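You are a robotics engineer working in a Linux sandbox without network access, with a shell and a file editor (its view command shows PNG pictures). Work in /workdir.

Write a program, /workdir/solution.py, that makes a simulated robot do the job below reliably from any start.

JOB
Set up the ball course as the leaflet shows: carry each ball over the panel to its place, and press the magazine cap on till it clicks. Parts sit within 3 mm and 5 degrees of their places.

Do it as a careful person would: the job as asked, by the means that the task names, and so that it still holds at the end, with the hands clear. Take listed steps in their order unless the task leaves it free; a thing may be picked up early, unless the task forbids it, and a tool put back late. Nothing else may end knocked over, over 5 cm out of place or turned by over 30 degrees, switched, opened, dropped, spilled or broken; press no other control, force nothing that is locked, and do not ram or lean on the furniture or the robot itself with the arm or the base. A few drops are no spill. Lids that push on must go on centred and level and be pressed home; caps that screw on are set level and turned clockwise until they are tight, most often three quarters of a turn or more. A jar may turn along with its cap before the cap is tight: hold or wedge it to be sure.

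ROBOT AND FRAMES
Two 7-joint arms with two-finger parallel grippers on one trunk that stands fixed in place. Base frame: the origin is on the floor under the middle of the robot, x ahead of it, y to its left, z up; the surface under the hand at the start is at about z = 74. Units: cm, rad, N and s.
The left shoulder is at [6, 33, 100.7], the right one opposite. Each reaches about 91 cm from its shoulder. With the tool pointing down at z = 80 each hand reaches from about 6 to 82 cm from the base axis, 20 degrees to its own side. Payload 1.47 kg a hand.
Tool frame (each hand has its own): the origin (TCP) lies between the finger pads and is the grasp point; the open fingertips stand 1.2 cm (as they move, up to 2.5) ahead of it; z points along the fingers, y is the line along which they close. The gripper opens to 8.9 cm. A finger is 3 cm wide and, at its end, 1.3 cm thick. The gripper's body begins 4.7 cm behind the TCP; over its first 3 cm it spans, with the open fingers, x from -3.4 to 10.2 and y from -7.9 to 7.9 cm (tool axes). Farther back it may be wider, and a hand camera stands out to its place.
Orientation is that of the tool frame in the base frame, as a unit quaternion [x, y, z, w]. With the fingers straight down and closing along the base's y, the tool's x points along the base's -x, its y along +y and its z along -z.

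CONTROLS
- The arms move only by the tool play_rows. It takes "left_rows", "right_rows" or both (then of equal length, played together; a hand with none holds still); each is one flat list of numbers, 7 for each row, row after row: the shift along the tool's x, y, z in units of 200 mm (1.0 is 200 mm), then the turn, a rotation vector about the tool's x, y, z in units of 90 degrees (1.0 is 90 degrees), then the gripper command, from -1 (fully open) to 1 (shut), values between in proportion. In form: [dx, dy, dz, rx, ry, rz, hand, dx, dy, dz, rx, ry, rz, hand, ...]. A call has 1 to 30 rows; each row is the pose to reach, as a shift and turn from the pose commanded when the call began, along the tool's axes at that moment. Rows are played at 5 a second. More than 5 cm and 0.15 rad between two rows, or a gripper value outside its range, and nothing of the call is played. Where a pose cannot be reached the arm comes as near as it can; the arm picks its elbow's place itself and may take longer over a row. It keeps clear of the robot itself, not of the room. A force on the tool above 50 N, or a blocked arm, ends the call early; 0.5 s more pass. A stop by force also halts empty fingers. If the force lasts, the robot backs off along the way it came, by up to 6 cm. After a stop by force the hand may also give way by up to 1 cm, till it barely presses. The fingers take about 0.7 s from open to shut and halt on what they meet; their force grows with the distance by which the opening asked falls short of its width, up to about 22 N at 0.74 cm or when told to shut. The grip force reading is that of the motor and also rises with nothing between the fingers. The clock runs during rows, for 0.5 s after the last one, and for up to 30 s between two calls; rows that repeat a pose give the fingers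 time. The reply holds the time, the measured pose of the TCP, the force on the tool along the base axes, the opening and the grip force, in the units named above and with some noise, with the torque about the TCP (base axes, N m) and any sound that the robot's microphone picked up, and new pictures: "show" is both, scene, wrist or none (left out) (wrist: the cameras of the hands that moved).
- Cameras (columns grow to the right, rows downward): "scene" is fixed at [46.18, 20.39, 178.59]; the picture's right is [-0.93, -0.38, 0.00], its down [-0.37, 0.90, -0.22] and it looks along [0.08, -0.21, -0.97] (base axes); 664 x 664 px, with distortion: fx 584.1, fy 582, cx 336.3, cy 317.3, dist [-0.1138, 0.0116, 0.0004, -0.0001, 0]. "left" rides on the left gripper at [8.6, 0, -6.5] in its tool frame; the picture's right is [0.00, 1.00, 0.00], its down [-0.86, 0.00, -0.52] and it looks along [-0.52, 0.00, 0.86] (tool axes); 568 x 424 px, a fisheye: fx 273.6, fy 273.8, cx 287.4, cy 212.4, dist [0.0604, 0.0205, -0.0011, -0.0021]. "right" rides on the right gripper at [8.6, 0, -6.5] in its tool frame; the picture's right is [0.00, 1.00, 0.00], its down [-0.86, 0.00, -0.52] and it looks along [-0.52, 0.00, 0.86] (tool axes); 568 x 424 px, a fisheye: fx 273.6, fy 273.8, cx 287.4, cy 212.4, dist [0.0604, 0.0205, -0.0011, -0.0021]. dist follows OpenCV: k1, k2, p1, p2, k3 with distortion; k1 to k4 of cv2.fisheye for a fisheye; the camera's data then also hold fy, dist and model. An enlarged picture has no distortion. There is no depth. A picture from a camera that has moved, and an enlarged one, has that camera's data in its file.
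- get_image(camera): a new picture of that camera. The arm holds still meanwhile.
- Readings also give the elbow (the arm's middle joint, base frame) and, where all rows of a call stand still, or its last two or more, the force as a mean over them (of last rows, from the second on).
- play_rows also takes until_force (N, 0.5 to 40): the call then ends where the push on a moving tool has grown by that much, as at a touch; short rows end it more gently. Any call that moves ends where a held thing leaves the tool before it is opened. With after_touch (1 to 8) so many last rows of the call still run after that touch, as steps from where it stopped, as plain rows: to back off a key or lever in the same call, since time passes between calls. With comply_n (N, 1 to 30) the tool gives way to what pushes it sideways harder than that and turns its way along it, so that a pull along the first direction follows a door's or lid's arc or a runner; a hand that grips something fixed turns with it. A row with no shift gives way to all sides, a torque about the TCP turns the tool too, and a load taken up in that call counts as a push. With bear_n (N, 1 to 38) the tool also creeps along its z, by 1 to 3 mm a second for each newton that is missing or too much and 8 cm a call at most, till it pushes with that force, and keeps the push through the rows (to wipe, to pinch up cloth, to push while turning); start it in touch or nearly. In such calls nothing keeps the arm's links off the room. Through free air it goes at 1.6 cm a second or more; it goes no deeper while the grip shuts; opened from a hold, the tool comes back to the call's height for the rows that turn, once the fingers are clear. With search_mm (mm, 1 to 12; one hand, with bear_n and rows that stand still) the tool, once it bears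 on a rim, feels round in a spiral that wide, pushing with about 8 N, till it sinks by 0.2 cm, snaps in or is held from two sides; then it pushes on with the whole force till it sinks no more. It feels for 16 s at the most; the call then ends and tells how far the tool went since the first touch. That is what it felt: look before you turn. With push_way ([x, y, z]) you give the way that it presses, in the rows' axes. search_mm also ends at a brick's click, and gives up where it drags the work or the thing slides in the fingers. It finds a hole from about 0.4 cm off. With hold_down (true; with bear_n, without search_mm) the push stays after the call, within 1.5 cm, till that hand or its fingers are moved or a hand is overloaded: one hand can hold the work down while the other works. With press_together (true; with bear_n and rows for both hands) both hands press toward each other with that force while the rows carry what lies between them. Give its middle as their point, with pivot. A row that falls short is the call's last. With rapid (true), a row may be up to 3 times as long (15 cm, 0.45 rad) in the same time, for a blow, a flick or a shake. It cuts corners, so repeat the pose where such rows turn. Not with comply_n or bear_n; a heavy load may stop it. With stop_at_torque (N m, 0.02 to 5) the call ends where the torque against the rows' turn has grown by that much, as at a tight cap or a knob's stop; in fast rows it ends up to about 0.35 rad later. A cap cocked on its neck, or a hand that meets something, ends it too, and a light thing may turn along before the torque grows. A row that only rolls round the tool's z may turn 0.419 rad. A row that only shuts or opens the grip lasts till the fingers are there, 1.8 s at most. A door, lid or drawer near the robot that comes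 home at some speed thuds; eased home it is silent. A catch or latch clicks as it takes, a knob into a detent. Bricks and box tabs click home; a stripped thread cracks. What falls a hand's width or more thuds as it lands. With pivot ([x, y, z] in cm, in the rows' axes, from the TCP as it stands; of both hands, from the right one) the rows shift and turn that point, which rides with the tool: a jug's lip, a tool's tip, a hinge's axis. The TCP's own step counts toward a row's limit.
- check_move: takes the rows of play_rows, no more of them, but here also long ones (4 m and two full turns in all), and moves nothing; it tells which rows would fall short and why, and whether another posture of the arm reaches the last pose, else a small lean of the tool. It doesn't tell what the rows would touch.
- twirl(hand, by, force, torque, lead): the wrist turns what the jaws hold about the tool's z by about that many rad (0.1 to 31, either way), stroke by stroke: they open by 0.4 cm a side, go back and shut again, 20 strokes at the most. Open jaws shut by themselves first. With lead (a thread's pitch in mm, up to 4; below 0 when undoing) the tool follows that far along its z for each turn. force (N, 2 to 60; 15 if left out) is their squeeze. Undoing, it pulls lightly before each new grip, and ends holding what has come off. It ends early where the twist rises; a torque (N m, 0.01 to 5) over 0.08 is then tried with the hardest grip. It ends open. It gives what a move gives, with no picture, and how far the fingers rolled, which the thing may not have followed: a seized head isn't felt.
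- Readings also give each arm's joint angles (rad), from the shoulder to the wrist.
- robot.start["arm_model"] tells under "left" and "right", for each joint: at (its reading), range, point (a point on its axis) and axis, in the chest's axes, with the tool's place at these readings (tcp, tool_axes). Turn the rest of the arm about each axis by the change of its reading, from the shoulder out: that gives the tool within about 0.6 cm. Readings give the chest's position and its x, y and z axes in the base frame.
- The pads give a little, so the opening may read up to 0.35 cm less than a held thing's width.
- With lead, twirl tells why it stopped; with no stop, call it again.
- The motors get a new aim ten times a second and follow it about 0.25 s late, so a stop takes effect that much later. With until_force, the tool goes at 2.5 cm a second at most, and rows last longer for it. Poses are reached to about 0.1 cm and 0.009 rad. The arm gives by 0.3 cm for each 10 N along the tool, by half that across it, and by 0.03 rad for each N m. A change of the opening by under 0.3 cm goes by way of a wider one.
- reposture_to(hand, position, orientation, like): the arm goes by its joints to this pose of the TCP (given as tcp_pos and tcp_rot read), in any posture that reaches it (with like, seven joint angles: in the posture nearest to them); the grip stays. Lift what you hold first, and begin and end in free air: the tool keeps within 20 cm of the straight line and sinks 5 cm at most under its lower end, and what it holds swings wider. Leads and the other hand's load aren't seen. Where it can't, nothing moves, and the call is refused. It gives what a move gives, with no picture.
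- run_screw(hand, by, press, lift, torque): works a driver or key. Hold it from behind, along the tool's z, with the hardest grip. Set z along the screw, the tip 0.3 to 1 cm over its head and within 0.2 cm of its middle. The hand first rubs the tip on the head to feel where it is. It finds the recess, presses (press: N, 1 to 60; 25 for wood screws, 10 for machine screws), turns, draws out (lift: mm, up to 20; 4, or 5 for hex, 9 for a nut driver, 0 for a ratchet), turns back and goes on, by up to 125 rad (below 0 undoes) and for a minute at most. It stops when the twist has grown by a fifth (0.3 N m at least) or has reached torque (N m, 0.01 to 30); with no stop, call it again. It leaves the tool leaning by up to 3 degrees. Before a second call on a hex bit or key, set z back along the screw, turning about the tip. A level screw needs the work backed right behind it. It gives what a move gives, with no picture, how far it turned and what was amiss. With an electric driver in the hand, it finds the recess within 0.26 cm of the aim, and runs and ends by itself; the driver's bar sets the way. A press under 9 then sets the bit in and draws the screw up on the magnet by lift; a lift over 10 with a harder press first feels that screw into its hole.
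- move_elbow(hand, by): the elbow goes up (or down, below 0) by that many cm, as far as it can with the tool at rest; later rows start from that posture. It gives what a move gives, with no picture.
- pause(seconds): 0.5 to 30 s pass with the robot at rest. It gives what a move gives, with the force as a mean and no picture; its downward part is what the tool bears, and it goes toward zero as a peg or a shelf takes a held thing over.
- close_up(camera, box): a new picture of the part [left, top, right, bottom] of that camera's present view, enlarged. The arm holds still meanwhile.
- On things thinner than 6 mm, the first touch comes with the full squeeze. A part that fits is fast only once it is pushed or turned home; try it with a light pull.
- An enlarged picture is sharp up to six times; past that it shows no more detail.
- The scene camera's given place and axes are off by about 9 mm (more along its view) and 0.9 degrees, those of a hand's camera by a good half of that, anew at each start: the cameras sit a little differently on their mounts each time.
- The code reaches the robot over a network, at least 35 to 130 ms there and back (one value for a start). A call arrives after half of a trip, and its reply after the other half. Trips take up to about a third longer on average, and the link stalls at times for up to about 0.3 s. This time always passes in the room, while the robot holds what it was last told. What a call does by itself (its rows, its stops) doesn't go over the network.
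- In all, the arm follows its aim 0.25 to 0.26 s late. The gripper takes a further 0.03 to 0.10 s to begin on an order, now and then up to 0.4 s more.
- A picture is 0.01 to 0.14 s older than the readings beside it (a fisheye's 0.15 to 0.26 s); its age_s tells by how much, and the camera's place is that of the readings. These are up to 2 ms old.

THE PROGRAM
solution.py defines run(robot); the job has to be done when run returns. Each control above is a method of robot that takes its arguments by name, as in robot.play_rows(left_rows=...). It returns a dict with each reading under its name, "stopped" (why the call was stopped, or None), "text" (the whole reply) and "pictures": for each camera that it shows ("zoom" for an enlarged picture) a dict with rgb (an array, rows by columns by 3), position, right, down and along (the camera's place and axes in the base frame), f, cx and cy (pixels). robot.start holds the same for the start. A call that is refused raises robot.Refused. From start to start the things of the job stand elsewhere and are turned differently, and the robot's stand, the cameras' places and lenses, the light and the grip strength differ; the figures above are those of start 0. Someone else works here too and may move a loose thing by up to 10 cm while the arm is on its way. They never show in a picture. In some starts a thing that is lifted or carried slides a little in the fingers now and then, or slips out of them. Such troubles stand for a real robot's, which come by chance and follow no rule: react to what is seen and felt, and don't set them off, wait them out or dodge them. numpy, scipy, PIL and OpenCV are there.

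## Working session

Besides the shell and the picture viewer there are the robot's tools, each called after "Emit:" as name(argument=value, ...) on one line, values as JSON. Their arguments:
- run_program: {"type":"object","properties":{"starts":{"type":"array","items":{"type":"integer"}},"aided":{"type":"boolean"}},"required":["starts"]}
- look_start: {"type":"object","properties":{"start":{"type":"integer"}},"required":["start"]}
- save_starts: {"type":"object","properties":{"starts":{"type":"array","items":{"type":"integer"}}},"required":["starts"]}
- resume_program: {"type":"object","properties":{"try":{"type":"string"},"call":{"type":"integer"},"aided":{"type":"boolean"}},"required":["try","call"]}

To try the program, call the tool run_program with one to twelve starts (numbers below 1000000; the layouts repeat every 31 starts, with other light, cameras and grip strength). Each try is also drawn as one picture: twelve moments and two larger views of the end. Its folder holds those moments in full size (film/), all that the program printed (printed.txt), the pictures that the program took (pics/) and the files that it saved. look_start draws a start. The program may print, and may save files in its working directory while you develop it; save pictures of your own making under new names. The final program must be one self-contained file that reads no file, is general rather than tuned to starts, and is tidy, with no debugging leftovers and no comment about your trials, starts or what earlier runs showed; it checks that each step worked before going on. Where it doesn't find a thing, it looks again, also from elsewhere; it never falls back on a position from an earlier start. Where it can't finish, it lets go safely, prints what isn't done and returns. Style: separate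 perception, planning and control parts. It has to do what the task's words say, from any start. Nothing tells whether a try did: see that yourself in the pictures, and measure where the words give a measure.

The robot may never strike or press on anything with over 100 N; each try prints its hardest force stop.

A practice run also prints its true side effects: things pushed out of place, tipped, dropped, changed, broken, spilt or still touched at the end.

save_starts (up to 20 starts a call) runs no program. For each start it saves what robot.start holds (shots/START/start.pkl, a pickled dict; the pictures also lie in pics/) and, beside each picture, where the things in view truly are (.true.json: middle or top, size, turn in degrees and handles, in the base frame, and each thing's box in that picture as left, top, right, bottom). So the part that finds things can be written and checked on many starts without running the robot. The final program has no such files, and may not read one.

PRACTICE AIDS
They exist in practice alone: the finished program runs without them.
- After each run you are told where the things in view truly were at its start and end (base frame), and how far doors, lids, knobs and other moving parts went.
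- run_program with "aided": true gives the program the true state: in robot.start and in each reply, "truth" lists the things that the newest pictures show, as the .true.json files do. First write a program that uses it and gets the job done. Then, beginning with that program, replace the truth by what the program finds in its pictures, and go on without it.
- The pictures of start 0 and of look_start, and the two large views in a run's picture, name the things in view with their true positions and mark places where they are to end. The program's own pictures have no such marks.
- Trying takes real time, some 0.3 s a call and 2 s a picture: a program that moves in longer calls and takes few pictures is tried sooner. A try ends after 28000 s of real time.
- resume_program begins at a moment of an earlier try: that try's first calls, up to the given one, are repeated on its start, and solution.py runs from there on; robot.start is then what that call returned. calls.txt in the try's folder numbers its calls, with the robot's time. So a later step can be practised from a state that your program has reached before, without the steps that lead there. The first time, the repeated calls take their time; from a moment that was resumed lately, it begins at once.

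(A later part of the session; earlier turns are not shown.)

```bash
cd /workdir; cat src/c_views.py; cat dev/rec.py dev/ed.py dev/common.py dev/drop.py
```

```text
# ======================================================================================
# Perception
# ======================================================================================

class Camera:
    """What is learnt about one camera: how it sits on its mount, and how its data differ from the arm's."""

    def __init__(self, name):
        self.name = name
        self.fault = Pose()
        self.offsets = []
        self.table_colour = None

    def note(self, given, tool):
        expected = tool @ CAMERA_MOUNT
        self.offsets.append(np.r_[expected.p - given.p, rotvec(expected.R @ given.R.T)])

    def true_pose(self, given):
        if self.offsets:
            offset = np.mean(self.offsets, axis=0)
            given = Pose(given.p + offset[:3], from_rotvec(offset[3:]) @ given.R)
        return given @ self.fault


class View:
    """A picture with its camera. A hand's view also knows where its own fingers and the other hand were."""

    def __init__(self, picture, camera, tool=None, opening=OPEN, other_hand=()):
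        self.camera, self.lens, self.rgb = camera, picture, picture["rgb"]
        axes = np.column_stack([picture["right"], picture["down"], picture["along"]])
        self.given = Pose(picture["position"], Rotation.from_matrix(axes).as_matrix())
        self.smooth = cv2.GaussianBlur(self.rgb.astype(np.float32), (0, 0), 0.7)
        self.f, self.size = picture["f"], np.array(self.rgb.shape[1::-1])
        self.tool, self.opening, self.plain = tool, opening, picture.get("dist") is not None
        self.hand = None
        if tool is not None:
            camera.note(self.given, tool)
            self.hand = join([fingers(opening), box((-3, 3), (-8.7, 8.7), (-9, -4.7))]).placed(tool)
            self.screens = join([self.hand, *other_hand])
        self.cache = {}

    @property
    def pose(self):
        return self.camera.true_pose(self.given)

    def project(self, points):
        local = self.pose.inverse()(points)
        x, y, z = local[..., 0], local[..., 1], local[..., 2]
        k = self.lens.get("dist")
        if k is not None and self.lens["model"] == "fisheye":
            r = np.hypot(x, y) + 1e-9
            t = np.arctan2(r, z)
            scale = np.where(t < 1.25, t * np.polyval([*k[3::-1], 1], t * t), 9.0) / r
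            u, v = x * scale, y * scale
        else:
            u, v = x / np.maximum(z, 1e-3), y / np.maximum(z, 1e-3)
            if k is not None:
                r2 = np.minimum(u * u + v * v, 2.0)
                scale = np.polyval([k[4], k[1], k[0], 1], r2)
                u, v = (u * scale + 2 * k[2] * u * v + k[3] * (r2 + 2 * u * u),
                        v * scale + 2 * k[3] * u * v + k[2] * (r2 + 2 * v * v))
        return np.stack([self.lens["cx"] + self.f * u, self.lens["cy"] + self.lens.get("fy", self.f) * v], -1)

    def framed(self, pixels, margin=3):
        return ((pixels > margin) & (pixels < self.size - 1 - margin)).all(-1)

    def sees(self, points):
        seen = self.framed(self.project(points))
        return seen if self.hand is None else seen & ~self.screens.hides(points, self.pose.p, grow=0.12)

    def room_mask(self):
        """1 where the picture shows the room, 0 on its border, its dark corners and the hand's own fingers."""
        mask = np.zeros(self.rgb.shape[:2], np.uint8)
        mask[1:-1, 1:-1] = 1
        if self.lens.get("model") == "fisheye":
            rows, columns = np.indices(mask.shape)
            mask[np.hypot(columns - self.lens["cx"], rows - self.lens["cy"]) > 1.1 * self.f] = 0
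        if self.hand is not None:
            for i in range(len(self.hand.centre)):
                pixels = self.project(Solids(*(field[i:i + 1] for field in self.hand)).skin(2.0))
                cv2.fillConvexPoly(mask, cv2.convexHull(np.clip(pixels, -3000, 3000).astype(np.int32)), 0)
        return cv2.erode(mask, np.ones((5, 5)))

    def slopes(self, blur):
        """The picture's change along its rows and its columns, over about that many pixels, without soft shading."""
        blur = max(1, round(blur))
        if blur not in self.cache:
            soft = cv2.GaussianBlur(self.smooth, (0, 0), 0.8 * blur) - cv2.GaussianBlur(self.smooth, (0, 0), 3 * blur)
            self.cache[blur] = [cv2.Sobel(soft, -1, *order, scale=blur / 8) for order in ((1, 0), (0, 1))]
        return self.cache[blur]

    def scale_at(self, point):
        """Pixels for each cm."""
        return self.f / np.linalg.norm(point - self.pose.p)

    @staticmethod
    def sample(image, pixels):
        pixels = np.clip(pixels, -9, 9999).astype(np.float32)
        return cv2.remap(image, pixels[..., 0], pixels[..., 1], cv2.INTER_LINEAR, borderMode=cv2.BORDER_REPLICATE)

    def plan_view(self, frame, half, per_cm):
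        """The picture's brightness laid out on the xy plane of a frame, and where that plane is in the picture."""
        x, y = (np.arange(-round(h * per_cm), round(h * per_cm) + 1) / per_cm for h in half)
        pixels = self.project(frame(np.stack(np.meshgrid(x, y, [0], indexing="ij"), -1)[:, :, 0]))
        blur = max(0.3, 0.4 * self.scale_at(frame.p) / per_cm)
        return self.sample(cv2.GaussianBlur(self.smooth.mean(-1), (0, 0), blur), pixels), self.framed(pixels)


class Matches(NamedTuple):
    """Edge points of a model (in its own frame) and the picture's edges that were found for them."""
    view: View
    point: np.ndarray
    pixel: np.ndarray
    normal: np.ndarray
    tolerance: float
    sought: int


def visible_edges(thing, pose, view, blockers=None):
    """The thing's edge points that the view shows, with their pixels and the edges' normals there."""
    eye = pose.inverse()(view.pose.p)
    edges = thing.outline(eye)
    edges = edges.where(view.sees(pose(edges.point)))
    if thing.cover is not None:
        edges = edges.where(~thing.cover.hides(edges.point, eye))
    if blockers is not None:
        edges = edges.where(~blockers.hides(pose(edges.point), view.pose.p))
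    pixel, ahead, outside = (view.project(pose(edges.point + 0.01 * step)) for step in (0, edges.tangent, edges.outward))
    normal = unit(ahead - pixel)[:, ::-1] * [1, -1]
    return edges, pixel, normal * np.where(((outside - pixel) * normal).sum(1) < 0, -1, 1)[:, None]


def slide_to_edges(thing, pose, views, blockers, slack, axes=(X, Y)):
    """Shifts the pose along two axes, by up to `slack` cm, till the pictures' edges lie best on the thing's.

    Returns how strong they are there, and the pose.
    """
    step = np.clip(3 / min(view.scale_at(pose.p) for view in views), 0.08, 0.22)
    steps = step * np.arange(-round(slack / step), round(slack / step) + 1)
    shifts = np.array(list(itertools.product(steps, steps))) @ np.array(axes)
    votes, voters = -1e-6 * np.linalg.norm(shifts, axis=1), 20
    for view in views:
        edges, pixel, normal = visible_edges(thing, pose, view, blockers)
        if len(pixel):
            few = slice(None, None, 1 + len(pixel) // 70)
            pixels = view.project(pose(edges.point[few])[:, None] + shifts)
            du, dv = (view.sample(slope, pixels) for slope in view.slopes(0.64 * step * view.scale_at(pose.p)))
            nu, nv, change = normal[few, 0, None, None], normal[few, 1, None, None], edges.change[few, None]
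            across, along = nu * du + nv * dv, nu * dv - nv * du
            strength = np.where(change.any(-1), (across * change).sum(-1) - abs((along * change).sum(-1)),
                                np.linalg.norm(across, axis=-1) - np.linalg.norm(along, axis=-1))
            votes, voters = votes + np.tanh(np.maximum(strength, 0) / 5).sum(0), voters + len(strength)
    return votes.max() / voters, pose.shifted(shifts[votes.argmax()])


def match_edges(thing, pose, view, reach, blockers=None):
    """Seeks each visible edge point of the thing in the picture, up to `reach` cm across its edge."""
    edges, pixel, normal = visible_edges(thing, pose, view, blockers)
    if not len(pixel):
        return Matches(view, edges.point, pixel, normal, 1.0, 0)
    span, along = max(2, round(reach * view.scale_at(pose.p))), normal[:, ::-1] * [1, -1]
    steps = np.arange(-span - 5, span + 5.1, 0.5)
    across = pixel[:, None] + steps[:, None] * normal[:, None]
    before, middle, after = (view.sample(view.smooth, across + s * along[:, None]) for s in (-1.5, 0, 1.5))
    profile = (before + middle + after) / 3
    slope, steps = profile[:, 2:] - profile[:, :-2], steps[1:-1]
    signed = np.einsum("nsc,nc->ns", slope, edges.change)
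    strength = np.where(edges.change.any(1)[:, None], np.maximum(signed, 0), np.linalg.norm(slope, axis=-1))
    crosswise = np.linalg.norm(after - before, axis=-1)[:, 1:-1] / 3

    inner = strength[:, 1:-1]
    peak = (inner >= strength[:, :-2]) & (inner > strength[:, 2:]) & (abs(steps[1:-1]) <= span)
    peak &= inner > np.maximum(3, 1.3 * cv2.blur(strength, (21, 1))[:, 1:-1])
    peak &= crosswise[:, 1:-1] < 0.6 * np.linalg.norm(slope, axis=-1)[:, 1:-1]
    merit = peak * np.sqrt(inner) * np.exp(-(steps[1:-1] / span) ** 2)
    best, row = merit.argmax(1) + 1, np.arange(len(pixel))
    a, b, c = (strength[row, best + i] for i in (-1, 0, 1))
    shift = steps[best] + 0.25 * (a - c) / np.minimum(a - 2 * b + c, -1e-6)
    found = peak.any(1)
    return Matches(view, edges.point[found], (pixel + shift[:, None] * normal)[found], normal[found],
                   max(0.5, span / 5), len(pixel))


def edge_errors(matches, pose):
    return ((matches.view.project(pose(matches.point)) - matches.pixel) * matches.normal).sum(1)


class Spread(NamedTuple):
    """How far a pose may be off: cm along and degrees about three axes."""
    shift: tuple
    swing: tuple
    axes: np.ndarray = np.eye(3)

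    def stiffness(self):
        return block_diag(*(self.axes / np.square(reach) @ self.axes.T for reach in (self.shift, np.radians(self.swing))))


ON_LEVEL = Spread((1, 1, 0.001), (0.01, 0.01, 10))
STANDING = Spread((1, 1, 0.01), (0.25, 0.25, 10))
FREE = Spread((1, 1, 1), (5, 5, 5))
ON_MOUNT = Spread((0.7, 0.7, 0.7), (0.9, 0.9, 0.9))


def adjust(all_matches, pose, stiffness, cameras=(), rounds=4):
    """Moves the pose, and the given cameras on their mounts, till the matched edges meet."""
    start, count = pose, 6 * (1 + len(cameras))
    stiffness = block_diag(stiffness, *[ON_MOUNT.stiffness()] * len(cameras))
    for _ in range(rounds):
        moved = [np.r_[pose.p - start.p, rotvec(pose.R @ start.R.T)]]
        moved += [np.r_[c.fault.p, rotvec(c.fault.R)] for c in cameras]
        normal_matrix, gradient = stiffness, stiffness @ np.concatenate(moved)
        for m in all_matches:
            points, eye = pose(m.point), m.view.pose
            pixels = m.view.project(points + 0.01 * np.vstack([np.zeros(3), np.eye(3)])[:, None])
            error = ((pixels[0] - m.pixel) * m.normal).sum(1) / m.tolerance
            pull = ((pixels[1:] - pixels[0]) * m.normal).sum(-1).T / (0.01 * m.tolerance)
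            jacobian = np.zeros((len(points), count))
            jacobian[:, :6] = np.hstack([pull, np.cross(points - pose.p, pull)])
            if m.view.camera in cameras:
                i = 6 + 6 * cameras.index(m.view.camera)
                jacobian[:, i:i + 6] = -np.hstack([pull @ eye.R, np.cross(points - eye.p, pull) @ eye.R])
            weighted = jacobian.T / (1 + error ** 2)
            normal_matrix, gradient = normal_matrix + weighted @ jacobian, gradient + weighted @ error
        step = -np.linalg.solve(normal_matrix, gradient).reshape(-1, 6)
        pose = Pose(pose.p + step[0, :3], from_rotvec(step[0, 3:]) @ pose.R)
        for camera, s in zip(cameras, step[1:]):
            camera.fault = camera.fault @ Pose(s[:3], from_rotvec(s[3:]))
    return pose


def fit(thing, pose, views, spread=FREE, reaches=(0.5, 0.3, 0.15, 0.08), blockers=None):
    """Refines a pose on the thing's edges. Returns it with the share of the edge points that it explains."""
    spin = pose.R[:, thing.round_about]
    stiffness = spread.stiffness() + block_diag(np.zeros((3, 3)), 1e6 * spin @ spin.T)
    for reach in reaches:
        matches = [match_edges(thing, pose, view, reach, blockers) for view in views]
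        pose = adjust(matches, pose, stiffness)
    tolerance = 0.04 if len(views) == 1 else 0.07
    explained = sum((abs(edge_errors(m, pose)) < max(1.0, tolerance * m.view.scale_at(pose.p))).sum() for m in matches)
    return pose, explained / max(sum(m.sought for m in matches), 25)


def rough_panel(views):
    """Finds the panel to within a few cm by its stripes. Returns its pose and the share of it that shows stripes."""
    per_cm, best = 3, (None, 0.0)
    for yaw in range(-40, 41, 8):
        frame = Pose((55, 0, TABLE + Panel.TOP), turn(Z, yaw))
        stripes = 0
        for view in views:
            grey, framed = view.plan_view(frame, (40, 55), per_cm)
            grey = np.log(grey + 10)
            wave = (grey - cv2.blur(grey, (2 * per_cm, 1))) * np.exp(1j * np.pi * np.arange(grey.shape[1]) / per_cm)
            energy = np.hypot(*(cv2.GaussianBlur(part, (0, 0), 1.5 * per_cm) for part in (wave.real, wave.imag)))
            stripes = np.maximum(stripes, ramp(energy, 0.03, 0.12) * framed)
        share = cv2.blur(stripes, (34 * per_cm + 1, 16 * per_cm + 1))
        i, j = np.unravel_index(share.argmax(), share.shape)
        if share[i, j] > best[1]:
            best = Pose(frame((i / per_cm - 40, j / per_cm - 55, -Panel.TOP)), frame.R), float(share[i, j])
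    return best


def panel_in_view(view, guess):
    """The panel's pose as one uncalibrated view shows it, and how well the edges fit."""
    per_cm, slack, best = 5, 7, (-1.0, guess)
    x, y = np.meshgrid(*(np.arange(-h * per_cm, h * per_cm + 1) / per_cm for h in (10, 20)), indexing="ij")
    template = cv2.GaussianBlur(PANEL.brightness(x, y).astype(np.float32), (0, 0), 1.2)
    for yaw in np.arange(-9, 9.1, 1.5):
        frame = Pose(guess((0, 0, Panel.TOP)), guess.R @ turn(Z, yaw))
        grey, _ = view.plan_view(frame, (10 + slack, 20 + slack), per_cm)
        _, score, _, (j, i) = cv2.minMaxLoc(cv2.matchTemplate(grey, template, cv2.TM_CCOEFF_NORMED))
        if score > best[0]:
            best = score, Pose(frame((i / per_cm - slack, j / per_cm - slack, -Panel.TOP)), frame.R)
    trials = [fit(PANEL, best[1] @ Pose(slip * Y), [view], Spread((1, 1, 1), (1, 1, 3)), (0.6, 0.4, 0.25, 0.15, 0.08))
              for slip in (0, -2, 2)]
    return max(trials, key=lambda trial: trial[1])


def calibrate(views, guess):
    """Finds the panel's pose and each camera's place on its mount from views of the panel.

    Returns the pose and the views that agree with it.
    """
    matches = []
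    for view in views:
        pose, share = panel_in_view(view, guess)
        if share > 0.45:
            matches.append(match_edges(PANEL, pose, view, 0.08))
    cameras = list({m.view.camera: None for m in matches})
    pose, stiffness = guess, ON_LEVEL._replace(shift=(5, 5, 0.001)).stiffness()
    for tolerance in (30, 8, 2):
        pose = adjust([m._replace(tolerance=tolerance) for m in matches], pose, stiffness, cameras)
    pose = adjust([match_edges(PANEL, pose, m.view, 0.08) for m in matches], pose, stiffness, cameras)
    return pose, [m.view for m in matches if np.median(abs(edge_errors(m, pose))) < 1.0]



# ---- development recorder ----
import pickle, time
np.set_printoptions(suppress=True,precision=2,linewidth=200)
class _Rec:
    def __init__(s, robot):
        s.r = robot; s.start = robot.start; s.Refused = robot.Refused; s.f = open('rec.pkl', 'wb'); s.n = 0; s.clock=0
        pickle.dump(dict(robot.start), s.f)
    def __getattr__(s, name):
        def call(**k):
            try: out = getattr(s.r, name)(**k)
            except s.Refused as e:
                pickle.dump((name, k, {'refused': str(e)}), s.f); s.f.flush(); raise
            s.n += 1; s.clock=out.get('clock',s.clock)
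            if out.get('heard') or out.get('stopped'): _log('   call',name,out.get('heard'),(out.get('stopped') or '')[:90])
            _truth(name,out)
            pickle.dump((name, k, dict(out)), s.f); s.f.flush()
            return out
        return call
_J=[None];_T={}
_NAMES={PLATE:'hurdle plate',TUBE:'magazine tube',CAP:'magazine cap',SHORT_STAND:'short ball stand',TALL_STAND:'tall ball stand'}
def _mid(th): lo,hi=th.solids.bounds();return (lo+hi)/2
def _true(th,near,out=None):
    L=[t for t in (out or _T.get('last',{})).get('truth',[]) if t['name']==_NAMES.get(th,'practice ball')]
    return min(L,key=lambda t:np.linalg.norm(t['centre']-near)) if L else None
def _truth(name,out):
    if 'truth' not in out: return
    _T['last']=out
    h=_J[0] and _J[0].handler
    if not h or h.thing is None or _J[0].rig.asked_opening[h.side]>0 or h.side+'_tcp_pos' not in out:
        if not h or h.thing is None: _T.pop('g',None)
        return
    tool=Pose(out[h.side+'_tcp_pos'],Rotation.from_quat(out[h.side+'_tcp_rot']).as_matrix())
    t=_true(h.thing,(tool@h.grip)(_mid(h.thing)),out)
    if t is None: return
    g=tool.inverse()(t['centre']);old=_T.setdefault('g',h.grip(_mid(h.thing)))
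    if np.linalg.norm(g-old)>0.16:
        _log('   TRUE slide',h.thing,((g-old)*10).round(1),'tilt',t['tilt'],'at',t['centre'],'open',out[h.side+'_opening']);_T['g']=g
def _terr(th,pose):
    t=_true(th,pose(_mid(th))) if th in PARTS else None
    return ' TERR %s t%s'%(((pose(_mid(th))-t['centre'])*10).round(1),t['tilt']) if t else ''
_R=[None];_LOG=[None]
def _log(*a):
    if _LOG[0] is None: _LOG[0]=open('dev.log','w')
    print('%3d %3d'%(_R[0].n,_R[0].clock),*a,file=_LOG[0]);_LOG[0].flush()
def _pe(a,b): return '%s %s'%(((a.p-b.p)*10).round(1),(rotvec(a.R@b.R.T)*1000).round())
def _wrap(owner,name,fmt):
    f=owner[name] if isinstance(owner,dict) else getattr(owner,name)
    def g(*a,**k):
        out=f(*a,**k);t=fmt(out,*a,**k)
        if t: _log(t)
        return out
    owner.__setitem__(name,g) if isinstance(owner,dict) else setattr(owner,name,g)
_wrap(Table,'examine',lambda o,self,th,gs,vs,*a,**k:'   ex %s %dv%s %.2f %.2f %s at %s'%(th,len(vs),'' if vs[0].plain else 'z',o.edges,o.colours,_pe(o.pose,gs[0]),o.pose.p)+_terr(th,o.pose))
_wrap(globals(),'plan_transfer',lambda o,tab,seat,*a,**k:not k and 'PLAN %s '%seat.thing+('%s %.1f gap %.2f %s %s'%(o.side,o.cost,o.pick.gap,stance_of(o.side,o.pick.tool).round(),stance_of(o.side,o.place.tool).round()) if o else 'NONE'))
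_wrap(Lookout,'measure_grip',lambda o,self,side,th,g:'  grip %s %s open %.2f'%(o.p,_pe(o,g),self.rig.opening(side)))
_wrap(Table,'colour_of',lambda o,self,v,pts:'  peek %s %s'%(o,dict((c,round(float(x),2)) for c,x in zip(COLOURS,colours_at([v],self.panel,pts).mean(0)) if x>.05)))
_wrap(globals(),'plan_watch',lambda o,tab,side,*a:'  watch %s'%(o and stance_of(side,o).round()))
_wrap(globals(),'plan_clearing',lambda o,*a:o and 'CLEAR %s %s'%(o.thing,o.pose.p))
_wrap(Handler,'height_over',lambda o,self,seat:'  over %s F %s'%(((self.rig.tool(self.side)(self.grip.p)-seat.pose.p)*10).round(1),self.rig.force(self.side)))
_wrap(Lookout,'check_around',lambda o,*a:o and 'MOVED %s'%o)
_ji=Job.__init__
def _jinit(self,r): _ji(self,r);_J[0]=self
Job.__init__=_jinit
import sys
_S=[None]
def _state(o,self,camera,picture):
    j=_J[0]
    if j is None or j.table is None: return
    if _S[0] is None: _S[0]=open('state.pkl','wb')
    f=sys._getframe();callers=[]
    while f: callers.append(f.f_code.co_name);f=f.f_back
    h=j.handler;P=lambda p:None if p is None else (p.p,p.R)
    pickle.dump(dict(n=_R[0].n,camera=camera,callers=callers[2:12],tool=P(o.tool),opening=o.opening,
        cams={n:(P(c.fault),np.mean(c.offsets,0) if c.offsets else None,c.table_colour) for n,c in self.cameras.items()},
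        poses={t.name:P(p) for t,p in j.table.poses.items()},
        tools={s:(P(self.tool(s)),self.opening(s)) for s in SIDES},
        held=h and h.thing and (h.side,h.thing.name,P(h.grip))),_S[0]);_S[0].flush()
_wrap(Rig,'view',_state)
_print=print
def print(*a,**k):
    if 'file' not in k: _log('>>',*a)
    _print(*a,**k)
_run = run
def run(robot):
    t = time.time(); c = time.process_time();_R[0]=_Rec(robot)
    try: _run(_R[0])
    finally: print('real %.0f cpu %.0f' % (time.time() - t, time.process_time() - c))
_wrap(Rig,'stretch',lambda o,self,side:'>> UNWIND %s %s'%(side,np.array(self.readings[side+'_joint angles'])))
_wrap(Handler,'beyond_reach',lambda o,self,plan,seat:o and '>> BEYOND %s'%('pick' if o is plan.pick else 'place'))
def sub(f,a,b):
    f='/workdir/'+f;s=open(f).read();assert a in s,(f,a);open(f,'w').write(s.replace(a,b,1))
def between(f,a,b,new):
    """replaces from a up to (not including) b"""
    f='/workdir/'+f;s=open(f).read();i=s.index(a);j=s.index(b,i+1) if b else len(s);open(f,'w').write(s[:i]+new+s[j:])
B,C,D,K,F,G,H=('src/%s.py'%n for n in ('b_things','c_views','d_find','e_kin','f_plan','g_control','h_job'))
def rep(f,a,b):
    s=open('/workdir/'+f).read();assert s.count(a)==1,(f,s.count(a),a);open('/workdir/'+f,'w').write(s.replace(a,b))
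import pickle,time,json,sys,glob,os
for f in sorted(glob.glob('/workdir/src/[a-f]_*.py')): exec(compile(open(f).read(),f,'exec'))
sys.path.insert(0,'/workdir/dev');from mont import mont
np.set_printoptions(suppress=True,precision=2,linewidth=200)
def loadlog(run):
    cams={n:Camera(n) for n in('scene','left','right')};V=[]
    for e in pickle.load(open(f'/workdir/runs/{run}/log.pkl','rb')):
        if 'pic' not in e: continue
        v=View(e['pic'],cams[e['cam']],None if e['tool'] is None else Pose(*e['tool']),e['opening']);v.tag=e['tag'];v.entry=e;V.append(v)
    return cams,V
def truth(start):
    T={}
    for c in ('scene','left','right'):
        for t in json.load(open(f'/workdir/shots/{start%31}/pics/000_{c}.true.json'))['things']: T[(t['name'],tuple(t['centre']))]=t
    return list(T.values())
def overlay(v,items,scale=1):
    im=cv2.resize(v.rgb,None,fx=scale,fy=scale,interpolation=cv2.INTER_CUBIC)
    for thing,pose in items:
        eye=pose.inverse()(v.pose.p);e=thing.outline(eye);vis=v.sees(pose(e.point))
        if thing.cover is not None: vis&=~thing.cover.hides(e.point,eye)
        for u in (v.project(pose(e.point[vis]))+.5)*scale-.5: cv2.circle(im,(int(u[0]*16),int(u[1]*16)),11,(255,0,255),-1,cv2.LINE_AA,4)
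    return im

import re
BALLS=('black','white','red','green','orange')
def run_truth(run):
    """True poses at the start, by short names (from the saved shots of the same layout)."""
    n=int(run.split('start')[1])%31
    T={}
    for c in ('scene','left','right'):
        for t in json.load(open(f'/workdir/shots/{n}/pics/000_{c}.true.json'))['things']: T.setdefault(t['name'],{})[tuple(t['centre'])]=t
    return {k:list(v.values()) for k,v in T.items()}
def calibrated(run,cache=True):
    cams,V=loadlog(run)
    f=f'/workdir/runs/{run}/cal.pkl'
    if cache and os.path.exists(f):
        p,R,F=pickle.load(open(f,'rb'))
        for n,c in cams.items(): c.fault=Pose(*F[n])
        return Pose(p,R),V
    g=rough_panel(V[:3])[0]
    pose,ok=calibrate([v for v in V[3:] if v.tag[:4] in('wide','clos','zoom','scen')][:13],g)
    pickle.dump((pose.p,pose.R,{n:(c.fault.p,c.fault.R) for n,c in cams.items()}),open(f,'wb'))
    print(run,'calibrated',pose.p,round(azimuth(pose.R[:,0]),2),len(ok))
    return pose,V
SURVEYS=[os.path.basename(r) for r in sorted(glob.glob('/workdir/runs/00[89]_*'))]
def loadrec(run):
    f=open(glob.glob(f'/workdir/runs/{run}*/rec.pkl')[0] if not os.path.exists(run) else run,'rb');start=pickle.load(f);L=[]
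    while True:
        try: L.append(pickle.load(f))
        except Exception: return start,L
def recpics(L):
    return [(i,k,p) for i,(n,a,r) in enumerate(L) for k,p in (r.get('pictures') or {}).items()]

THINGS={t.name:t for t in (PANEL,PARTS_RACK,BALL_RACK,LEAFLET,BINDER,*PARTS)}
TNAMES={PLATE:'hurdle plate',TUBE:'magazine tube',CAP:'magazine cap',SHORT_STAND:'short ball stand',TALL_STAND:'tall ball stand'}
def mid(th): lo,hi=th.solids.bounds();return (lo+hi)/2
class Case:
    def __init__(s,run,d,reply):
        s.run,s.d,s.n,s.callers,s.truth,s.reply=run,d,d['n'],d['callers'],reply.get('truth',[]),reply
        s.table=Table(Pose(*d['poses']['panel']),{THINGS[k]:Pose(*v) for k,v in d['poses'].items()})
        s.side,s.thing,s.grip=(d['held'][0],THINGS[d['held'][1]],Pose(*d['held'][2])) if d['held'] else (None,)*3
    @cached_property
    def view(s):
        d=s.d;cam=Camera(d['camera']);fault,off,col=d['cams'][d['camera']];cam.fault=Pose(*fault);cam.table_colour=col
        v=View(list(s.reply['pictures'].values())[0],cam,d['tool'] and Pose(*d['tool']),d['opening'],[p.placed(Pose(*t)) for k,(t,o) in d['tools'].items() if k!=d['camera'] for p in (HAND_BODY,fingers(o))])
        if off is not None: cam.offsets=[off]
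        return v
    def true(s,th,near):
        L=[t for t in s.truth if t['name']==TNAMES.get(th,'practice ball')]
        return min(L,key=lambda t:np.linalg.norm(t['centre']-near)) if L else None
    def terr(s,th,pose,near=None):
        t=s.true(th,pose(mid(th)) if near is None else near);return (pose(mid(th))-t['centre'])*10 if t else np.full(3,np.nan)
def cases(run,caller=None):
    run=os.path.basename(glob.glob(f'/workdir/runs/{run}*')[0]) if not os.path.exists(f'/workdir/runs/{run}') else run
    start,L=loadrec(f'/workdir/runs/{run}/rec.pkl');L=[l for l in L if 'refused' not in l[2]];f=open(f'/workdir/runs/{run}/state.pkl','rb');out=[]
    while True:
        try: d=pickle.load(f)
        except Exception: return out
        if caller is None or caller in d['callers']: out.append(Case(run,d,L[d['n']-1][2]))
def runs(pat): return [os.path.basename(r) for r in sorted(glob.glob('/workdir/runs/'+pat))]

for f in sorted(glob.glob('/workdir/src/[gh]_*.py')): exec(compile(open(f).read(),f,'exec'))
def survey_of(run):
    """A lookout with the calibrated views of a dev run's first survey, and the true things."""
    f=open(f'/workdir/runs/{run}/rec.pkl','rb');start=pickle.load(f);d=pickle.load(open(f'/workdir/runs/{run}/state.pkl','rb'))
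    class R: pass
    R.start=start;rig=Rig(R);views=[];T={}
    for t in start['truth']: T.setdefault(t['name'],{})[tuple(t['centre'])]=t
    while True:
        name,k,r=pickle.load(f)
        for t in r.get('truth',[]): T.setdefault(t['name'],{})[tuple(t['centre'])]=t
        if name=='get_image':
            views.append(rig.view(k['camera'],r['pictures'][k['camera']]))
            if k['camera']=='scene': break
        elif name=='play_rows': rig.readings.update(r)
    for n,(fault,off,col) in d['cams'].items():
        rig.cameras[n].fault=Pose(*fault)
        if off is not None: rig.cameras[n].offsets=[off]
    L=Lookout(rig);L.table=Table(Pose(*d['poses']['panel']))
    return L,views,{k:list(v.values()) for k,v in T.items()}

# ---- practice harness: lets each thing go once, early in its carry ----
STEPS=tuple(s for s in STEPS if s.thing in _ONLY)
_D={'armed':None,'done':set()}
_carry=Handler.carry
def _c(self,seat,stop,*a,**k):
    if self.thing not in _D['done'] and self.thing in _DROP and any(s.thing is self.thing and np.allclose(s.seat(self.table).pose.p,seat.pose.p) for s in STEPS if s.carrier in self.table.poses):
        _D['done'].add(self.thing);self.lookout.park(other(self.side));_D['armed']=self
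    _carry(self,seat,stop,*a,**k)
Handler.carry=_c
_play=Rig.play
def _p(self,steps,**o):
    h=_D['armed']
    if not h: return _play(self,steps,**o)
    _D['armed']=None;rows=self.rows(steps);r=np.reshape(rows[h.side+'_rows'],(-1,7))
    k=min(len(r)-1,int(np.random.default_rng(int(abs(self.tool(h.side).p[0])*1e4)).uniform(*_ROWS)))
    r[k:,6]=1-2*(h.width+_GAPE)/OPEN;r=r[:k+5];rows[h.side+'_rows']=r.ravel().tolist()
    self.asked_opening[h.side]=h.width+_GAPE
    _log('>> DROP',h.thing,'row',k,'from',(self.tool(h.side)@Pose(r[k,:3]*20,from_rotvec(r[k,3:6]*np.pi/2))@h.grip)(h.thing.middle).round())
    _D['watch']=h.thing
    self.readings.update(self.robot.play_rows(**rows));return {'stopped':'dropped'}
Rig.play=_p
_stock=Lookout.take_stock
def _s(self):
    _stock(self);th=_D.pop('watch',None)
    if th:
        p=self.table.poses.get(th);t=_true(th,p(th.middle) if p else self.table.panel.p)
        _log('>> LANDED',th,t and (t['centre'],t['tilt']),'found',p and (p(th.middle).round(1),round(angle_between(p.axis,Z))))
Lookout.take_stock=_s
_work=Job.work
def _w(self):
    global STEPS
    while True:
        try: return _work(self)
        except Setback as e:
            th=self.to_do()[0].thing;print('SKIP',th)
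            STEPS=tuple(s for s in STEPS if s.thing is not th and s.carrier is not th)
Job.work=_w;Job.MOST_TRIES=3
```

```bash
cd /workdir/dev; cat short.py; python3 short.py '022_*' | cut -c1-260 | head -50; grep -h "watch \[" ../runs/022_*/dev.log | awk '{$1="";$2="";print}' | sort | uniq | head -80
```

```text
"""short.py pat: moves that ended far from their last row"""
from common import *
P=lambda r,s:Pose(r[s+'_tcp_pos'],Rotation.from_quat(r[s+'_tcp_rot']).as_matrix())
for run in runs(sys.argv[1]):
    start,L=loadrec('/workdir/runs/'+run+'/rec.pkl');L=[l for l in L if 'refused' not in l[2]];last=dict(start);out=[]
    for n,(name,k,r) in enumerate(L,1):
        if name=='play_rows' and 'until_force' not in k:
            for s in SIDES:
                if s+'_rows' in k:
                    w=np.array(k[s+'_rows'][-7:]);g=P(last,s)@Pose(w[:3]*20,from_rotvec(w[3:6]*np.pi/2));a=P(r,s)
                    if not a.near(g,2,8): out.append('%d %s from %s d%.0f to %s got %s'%(n,s,stance_of(s,P(last,s)).round()[:5],np.linalg.norm(wrist_of(s,P(last,s).p,P(last,s).axis)-SHOULDERS[s]),stance_of(s,g).round()[:5],stance_of(s,a).round()[:5]))
        if 'left_tcp_pos' in r: last=r
    print(run,len(out),*out[:3],sep='\n   ' if out else ' ')
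022_start139
   1
   178 right from [43. 11. 94. 15. 71.] d34 to [ 41.  22.  90. 160.  -7.] got [43. 13. 93. 52. 52.]
022_start140 0
022_start141
   37
   65 right from [ 30. -46. 110.  -0.  10.] d36 to [40.  4. 92. 75. 71.] got [ 36. -14.  99.  47.  48.]
   199 right from [19. -2. 92. 15. 71.] d19 to [ 30. -46. 110.   0.  10.] got [ 23. -18.  98.  10.  49.]
   212 right from [ 23. -18.  98.  10.  48.] d12 to [ 30. -46. 110.   0.  10.] got [ 23. -18.  98.  10.  48.]
022_start142 0
022_start143 0
022_start144
   2
   212 right from [ 40. -31.  92.  60.  71.] d21 to [33. 22. 90. 60.  0.] got [ 39. -26.  91.  60.  64.]
   214 right from [ 39. -26.  91.  60.  64.] d18 to [ 30. -46. 110.   0.  10.] got [ 39. -26.  91.  60.  64.]
022_start145 0
022_start146
   1
   107 left from [ 51.  17.  96. -20.   0.] d44 to [60. -6. 91.  0.  0.] got [59. -4. 91. -2.  0.]
022_start147 0
022_start148 0
022_start149 0
022_start150 0
  watch [ 34. -4. 92. -30. 71. 0.]
  watch [ 34. 35. 92. -60. 71. 0.]
  watch [ 35. -36. 92. 60. 71. 0.]
  watch [ 39. 1. 92. -30. 71. 0.]
  watch [ 40. -26. 92. 60. 71. 0.]
  watch [ 40. -31. 92. 60. 71. 0.]
  watch [ 40. 0. 92. -30. 61. 0.]
  watch [ 43. -26. 92. 60. 71. 0.]
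  watch [ 44. -18. 92. 75. 71. 0.]
  watch [ 44. -27. 92. 45. 61. 0.]
  watch [ 45. -16. 92. 75. 71. 0.]
  watch [ 45. -26. 92. 60. 71. 0.]
  watch [ 45. 29. 94. -75. 71. 0.]
  watch [ 48. -26. 92. 60. 71. 0.]
  watch [ 48. -5. 92. -45. 71. 0.]
  watch [ 49. 22. 92. -60. 71. 0.]
  watch [ 50. -11. 92. 75. 71. 0.]
  watch [ 50. -21. 92. 60. 71. 0.]
  watch [ 50. 18. 92. -90. 71. 0.]
  watch [ 50. 28. 92. -90. 71. 0.]
  watch [ 50. 9. 92. -60. 71. 0.]
  watch [ 51. 1. 92. -75. 71. 0.]
  watch [ 53. -26. 92. 60. 71. 0.]
  watch [ 53. -27. 92. 45. 71. 0.]
  watch [ 54. -22. 92. -105. 71. 0.]
  watch [ 55. 16. 92. -75. 71. 0.]
  watch [ 56. 23. 92. -90. 71. 0.]
  watch [ 56. 28. 92. -90. 71. 0.]
  watch [ 58. -21. 92. 60. 71. 0.]
  watch [ 58. -26. 92. 60. 71. 0.]
  watch [ 60. -11. 92. 75. 71. 0.]
  watch [ 60. 22. 92. -75. 71. 0.]
  watch [ 61. -18. 92. 90. 71. 0.]
  watch [ 61. 13. 92. -90. 71. 0.]
  watch [ 65. -18. 92. 90. 71. 0.]
  watch [ 66. -13. 92. 90. 71. 0.]
  watch [ 66. 34. 98. -90. 61. 0.]
  watch [19. -2. 92. 15. 71. 0.]
  watch [24. -6. 91. -0. 61. 0.]
  watch [26. 15. 98. 30. 61. 0.]
  watch [31. 5. 98. 30. 61. 0.]
  watch [33. 10. 94. 15. 71. 0.]
  watch [33. 6. 94. 15. 71. 0.]
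  watch [35. -0. 94. 30. 71. 0.]
  watch [36. 18. 92. 90. 71. 0.]
  watch [37. 2. 94. 0. 71. 0.]
  watch [40. 4. 92. 75. 71. 0.]
  watch [40. 5. 94. 30. 71. 0.]
  watch [43. 11. 94. 15. 71. 0.]
  watch [44. -6. 92. 75. 71. 0.]
  watch [44. -9. 92. 60. 71. 0.]
  watch [45. 10. 94. 30. 71. 0.]
  watch [49. 5. 92. 45. 71. 0.]
  watch [50. -6. 92. 75. 71. 0.]
  watch [61. -6. 93. 90. 61. 0.]
  watch [66. -6. 93. 90. 61. 0.]
```

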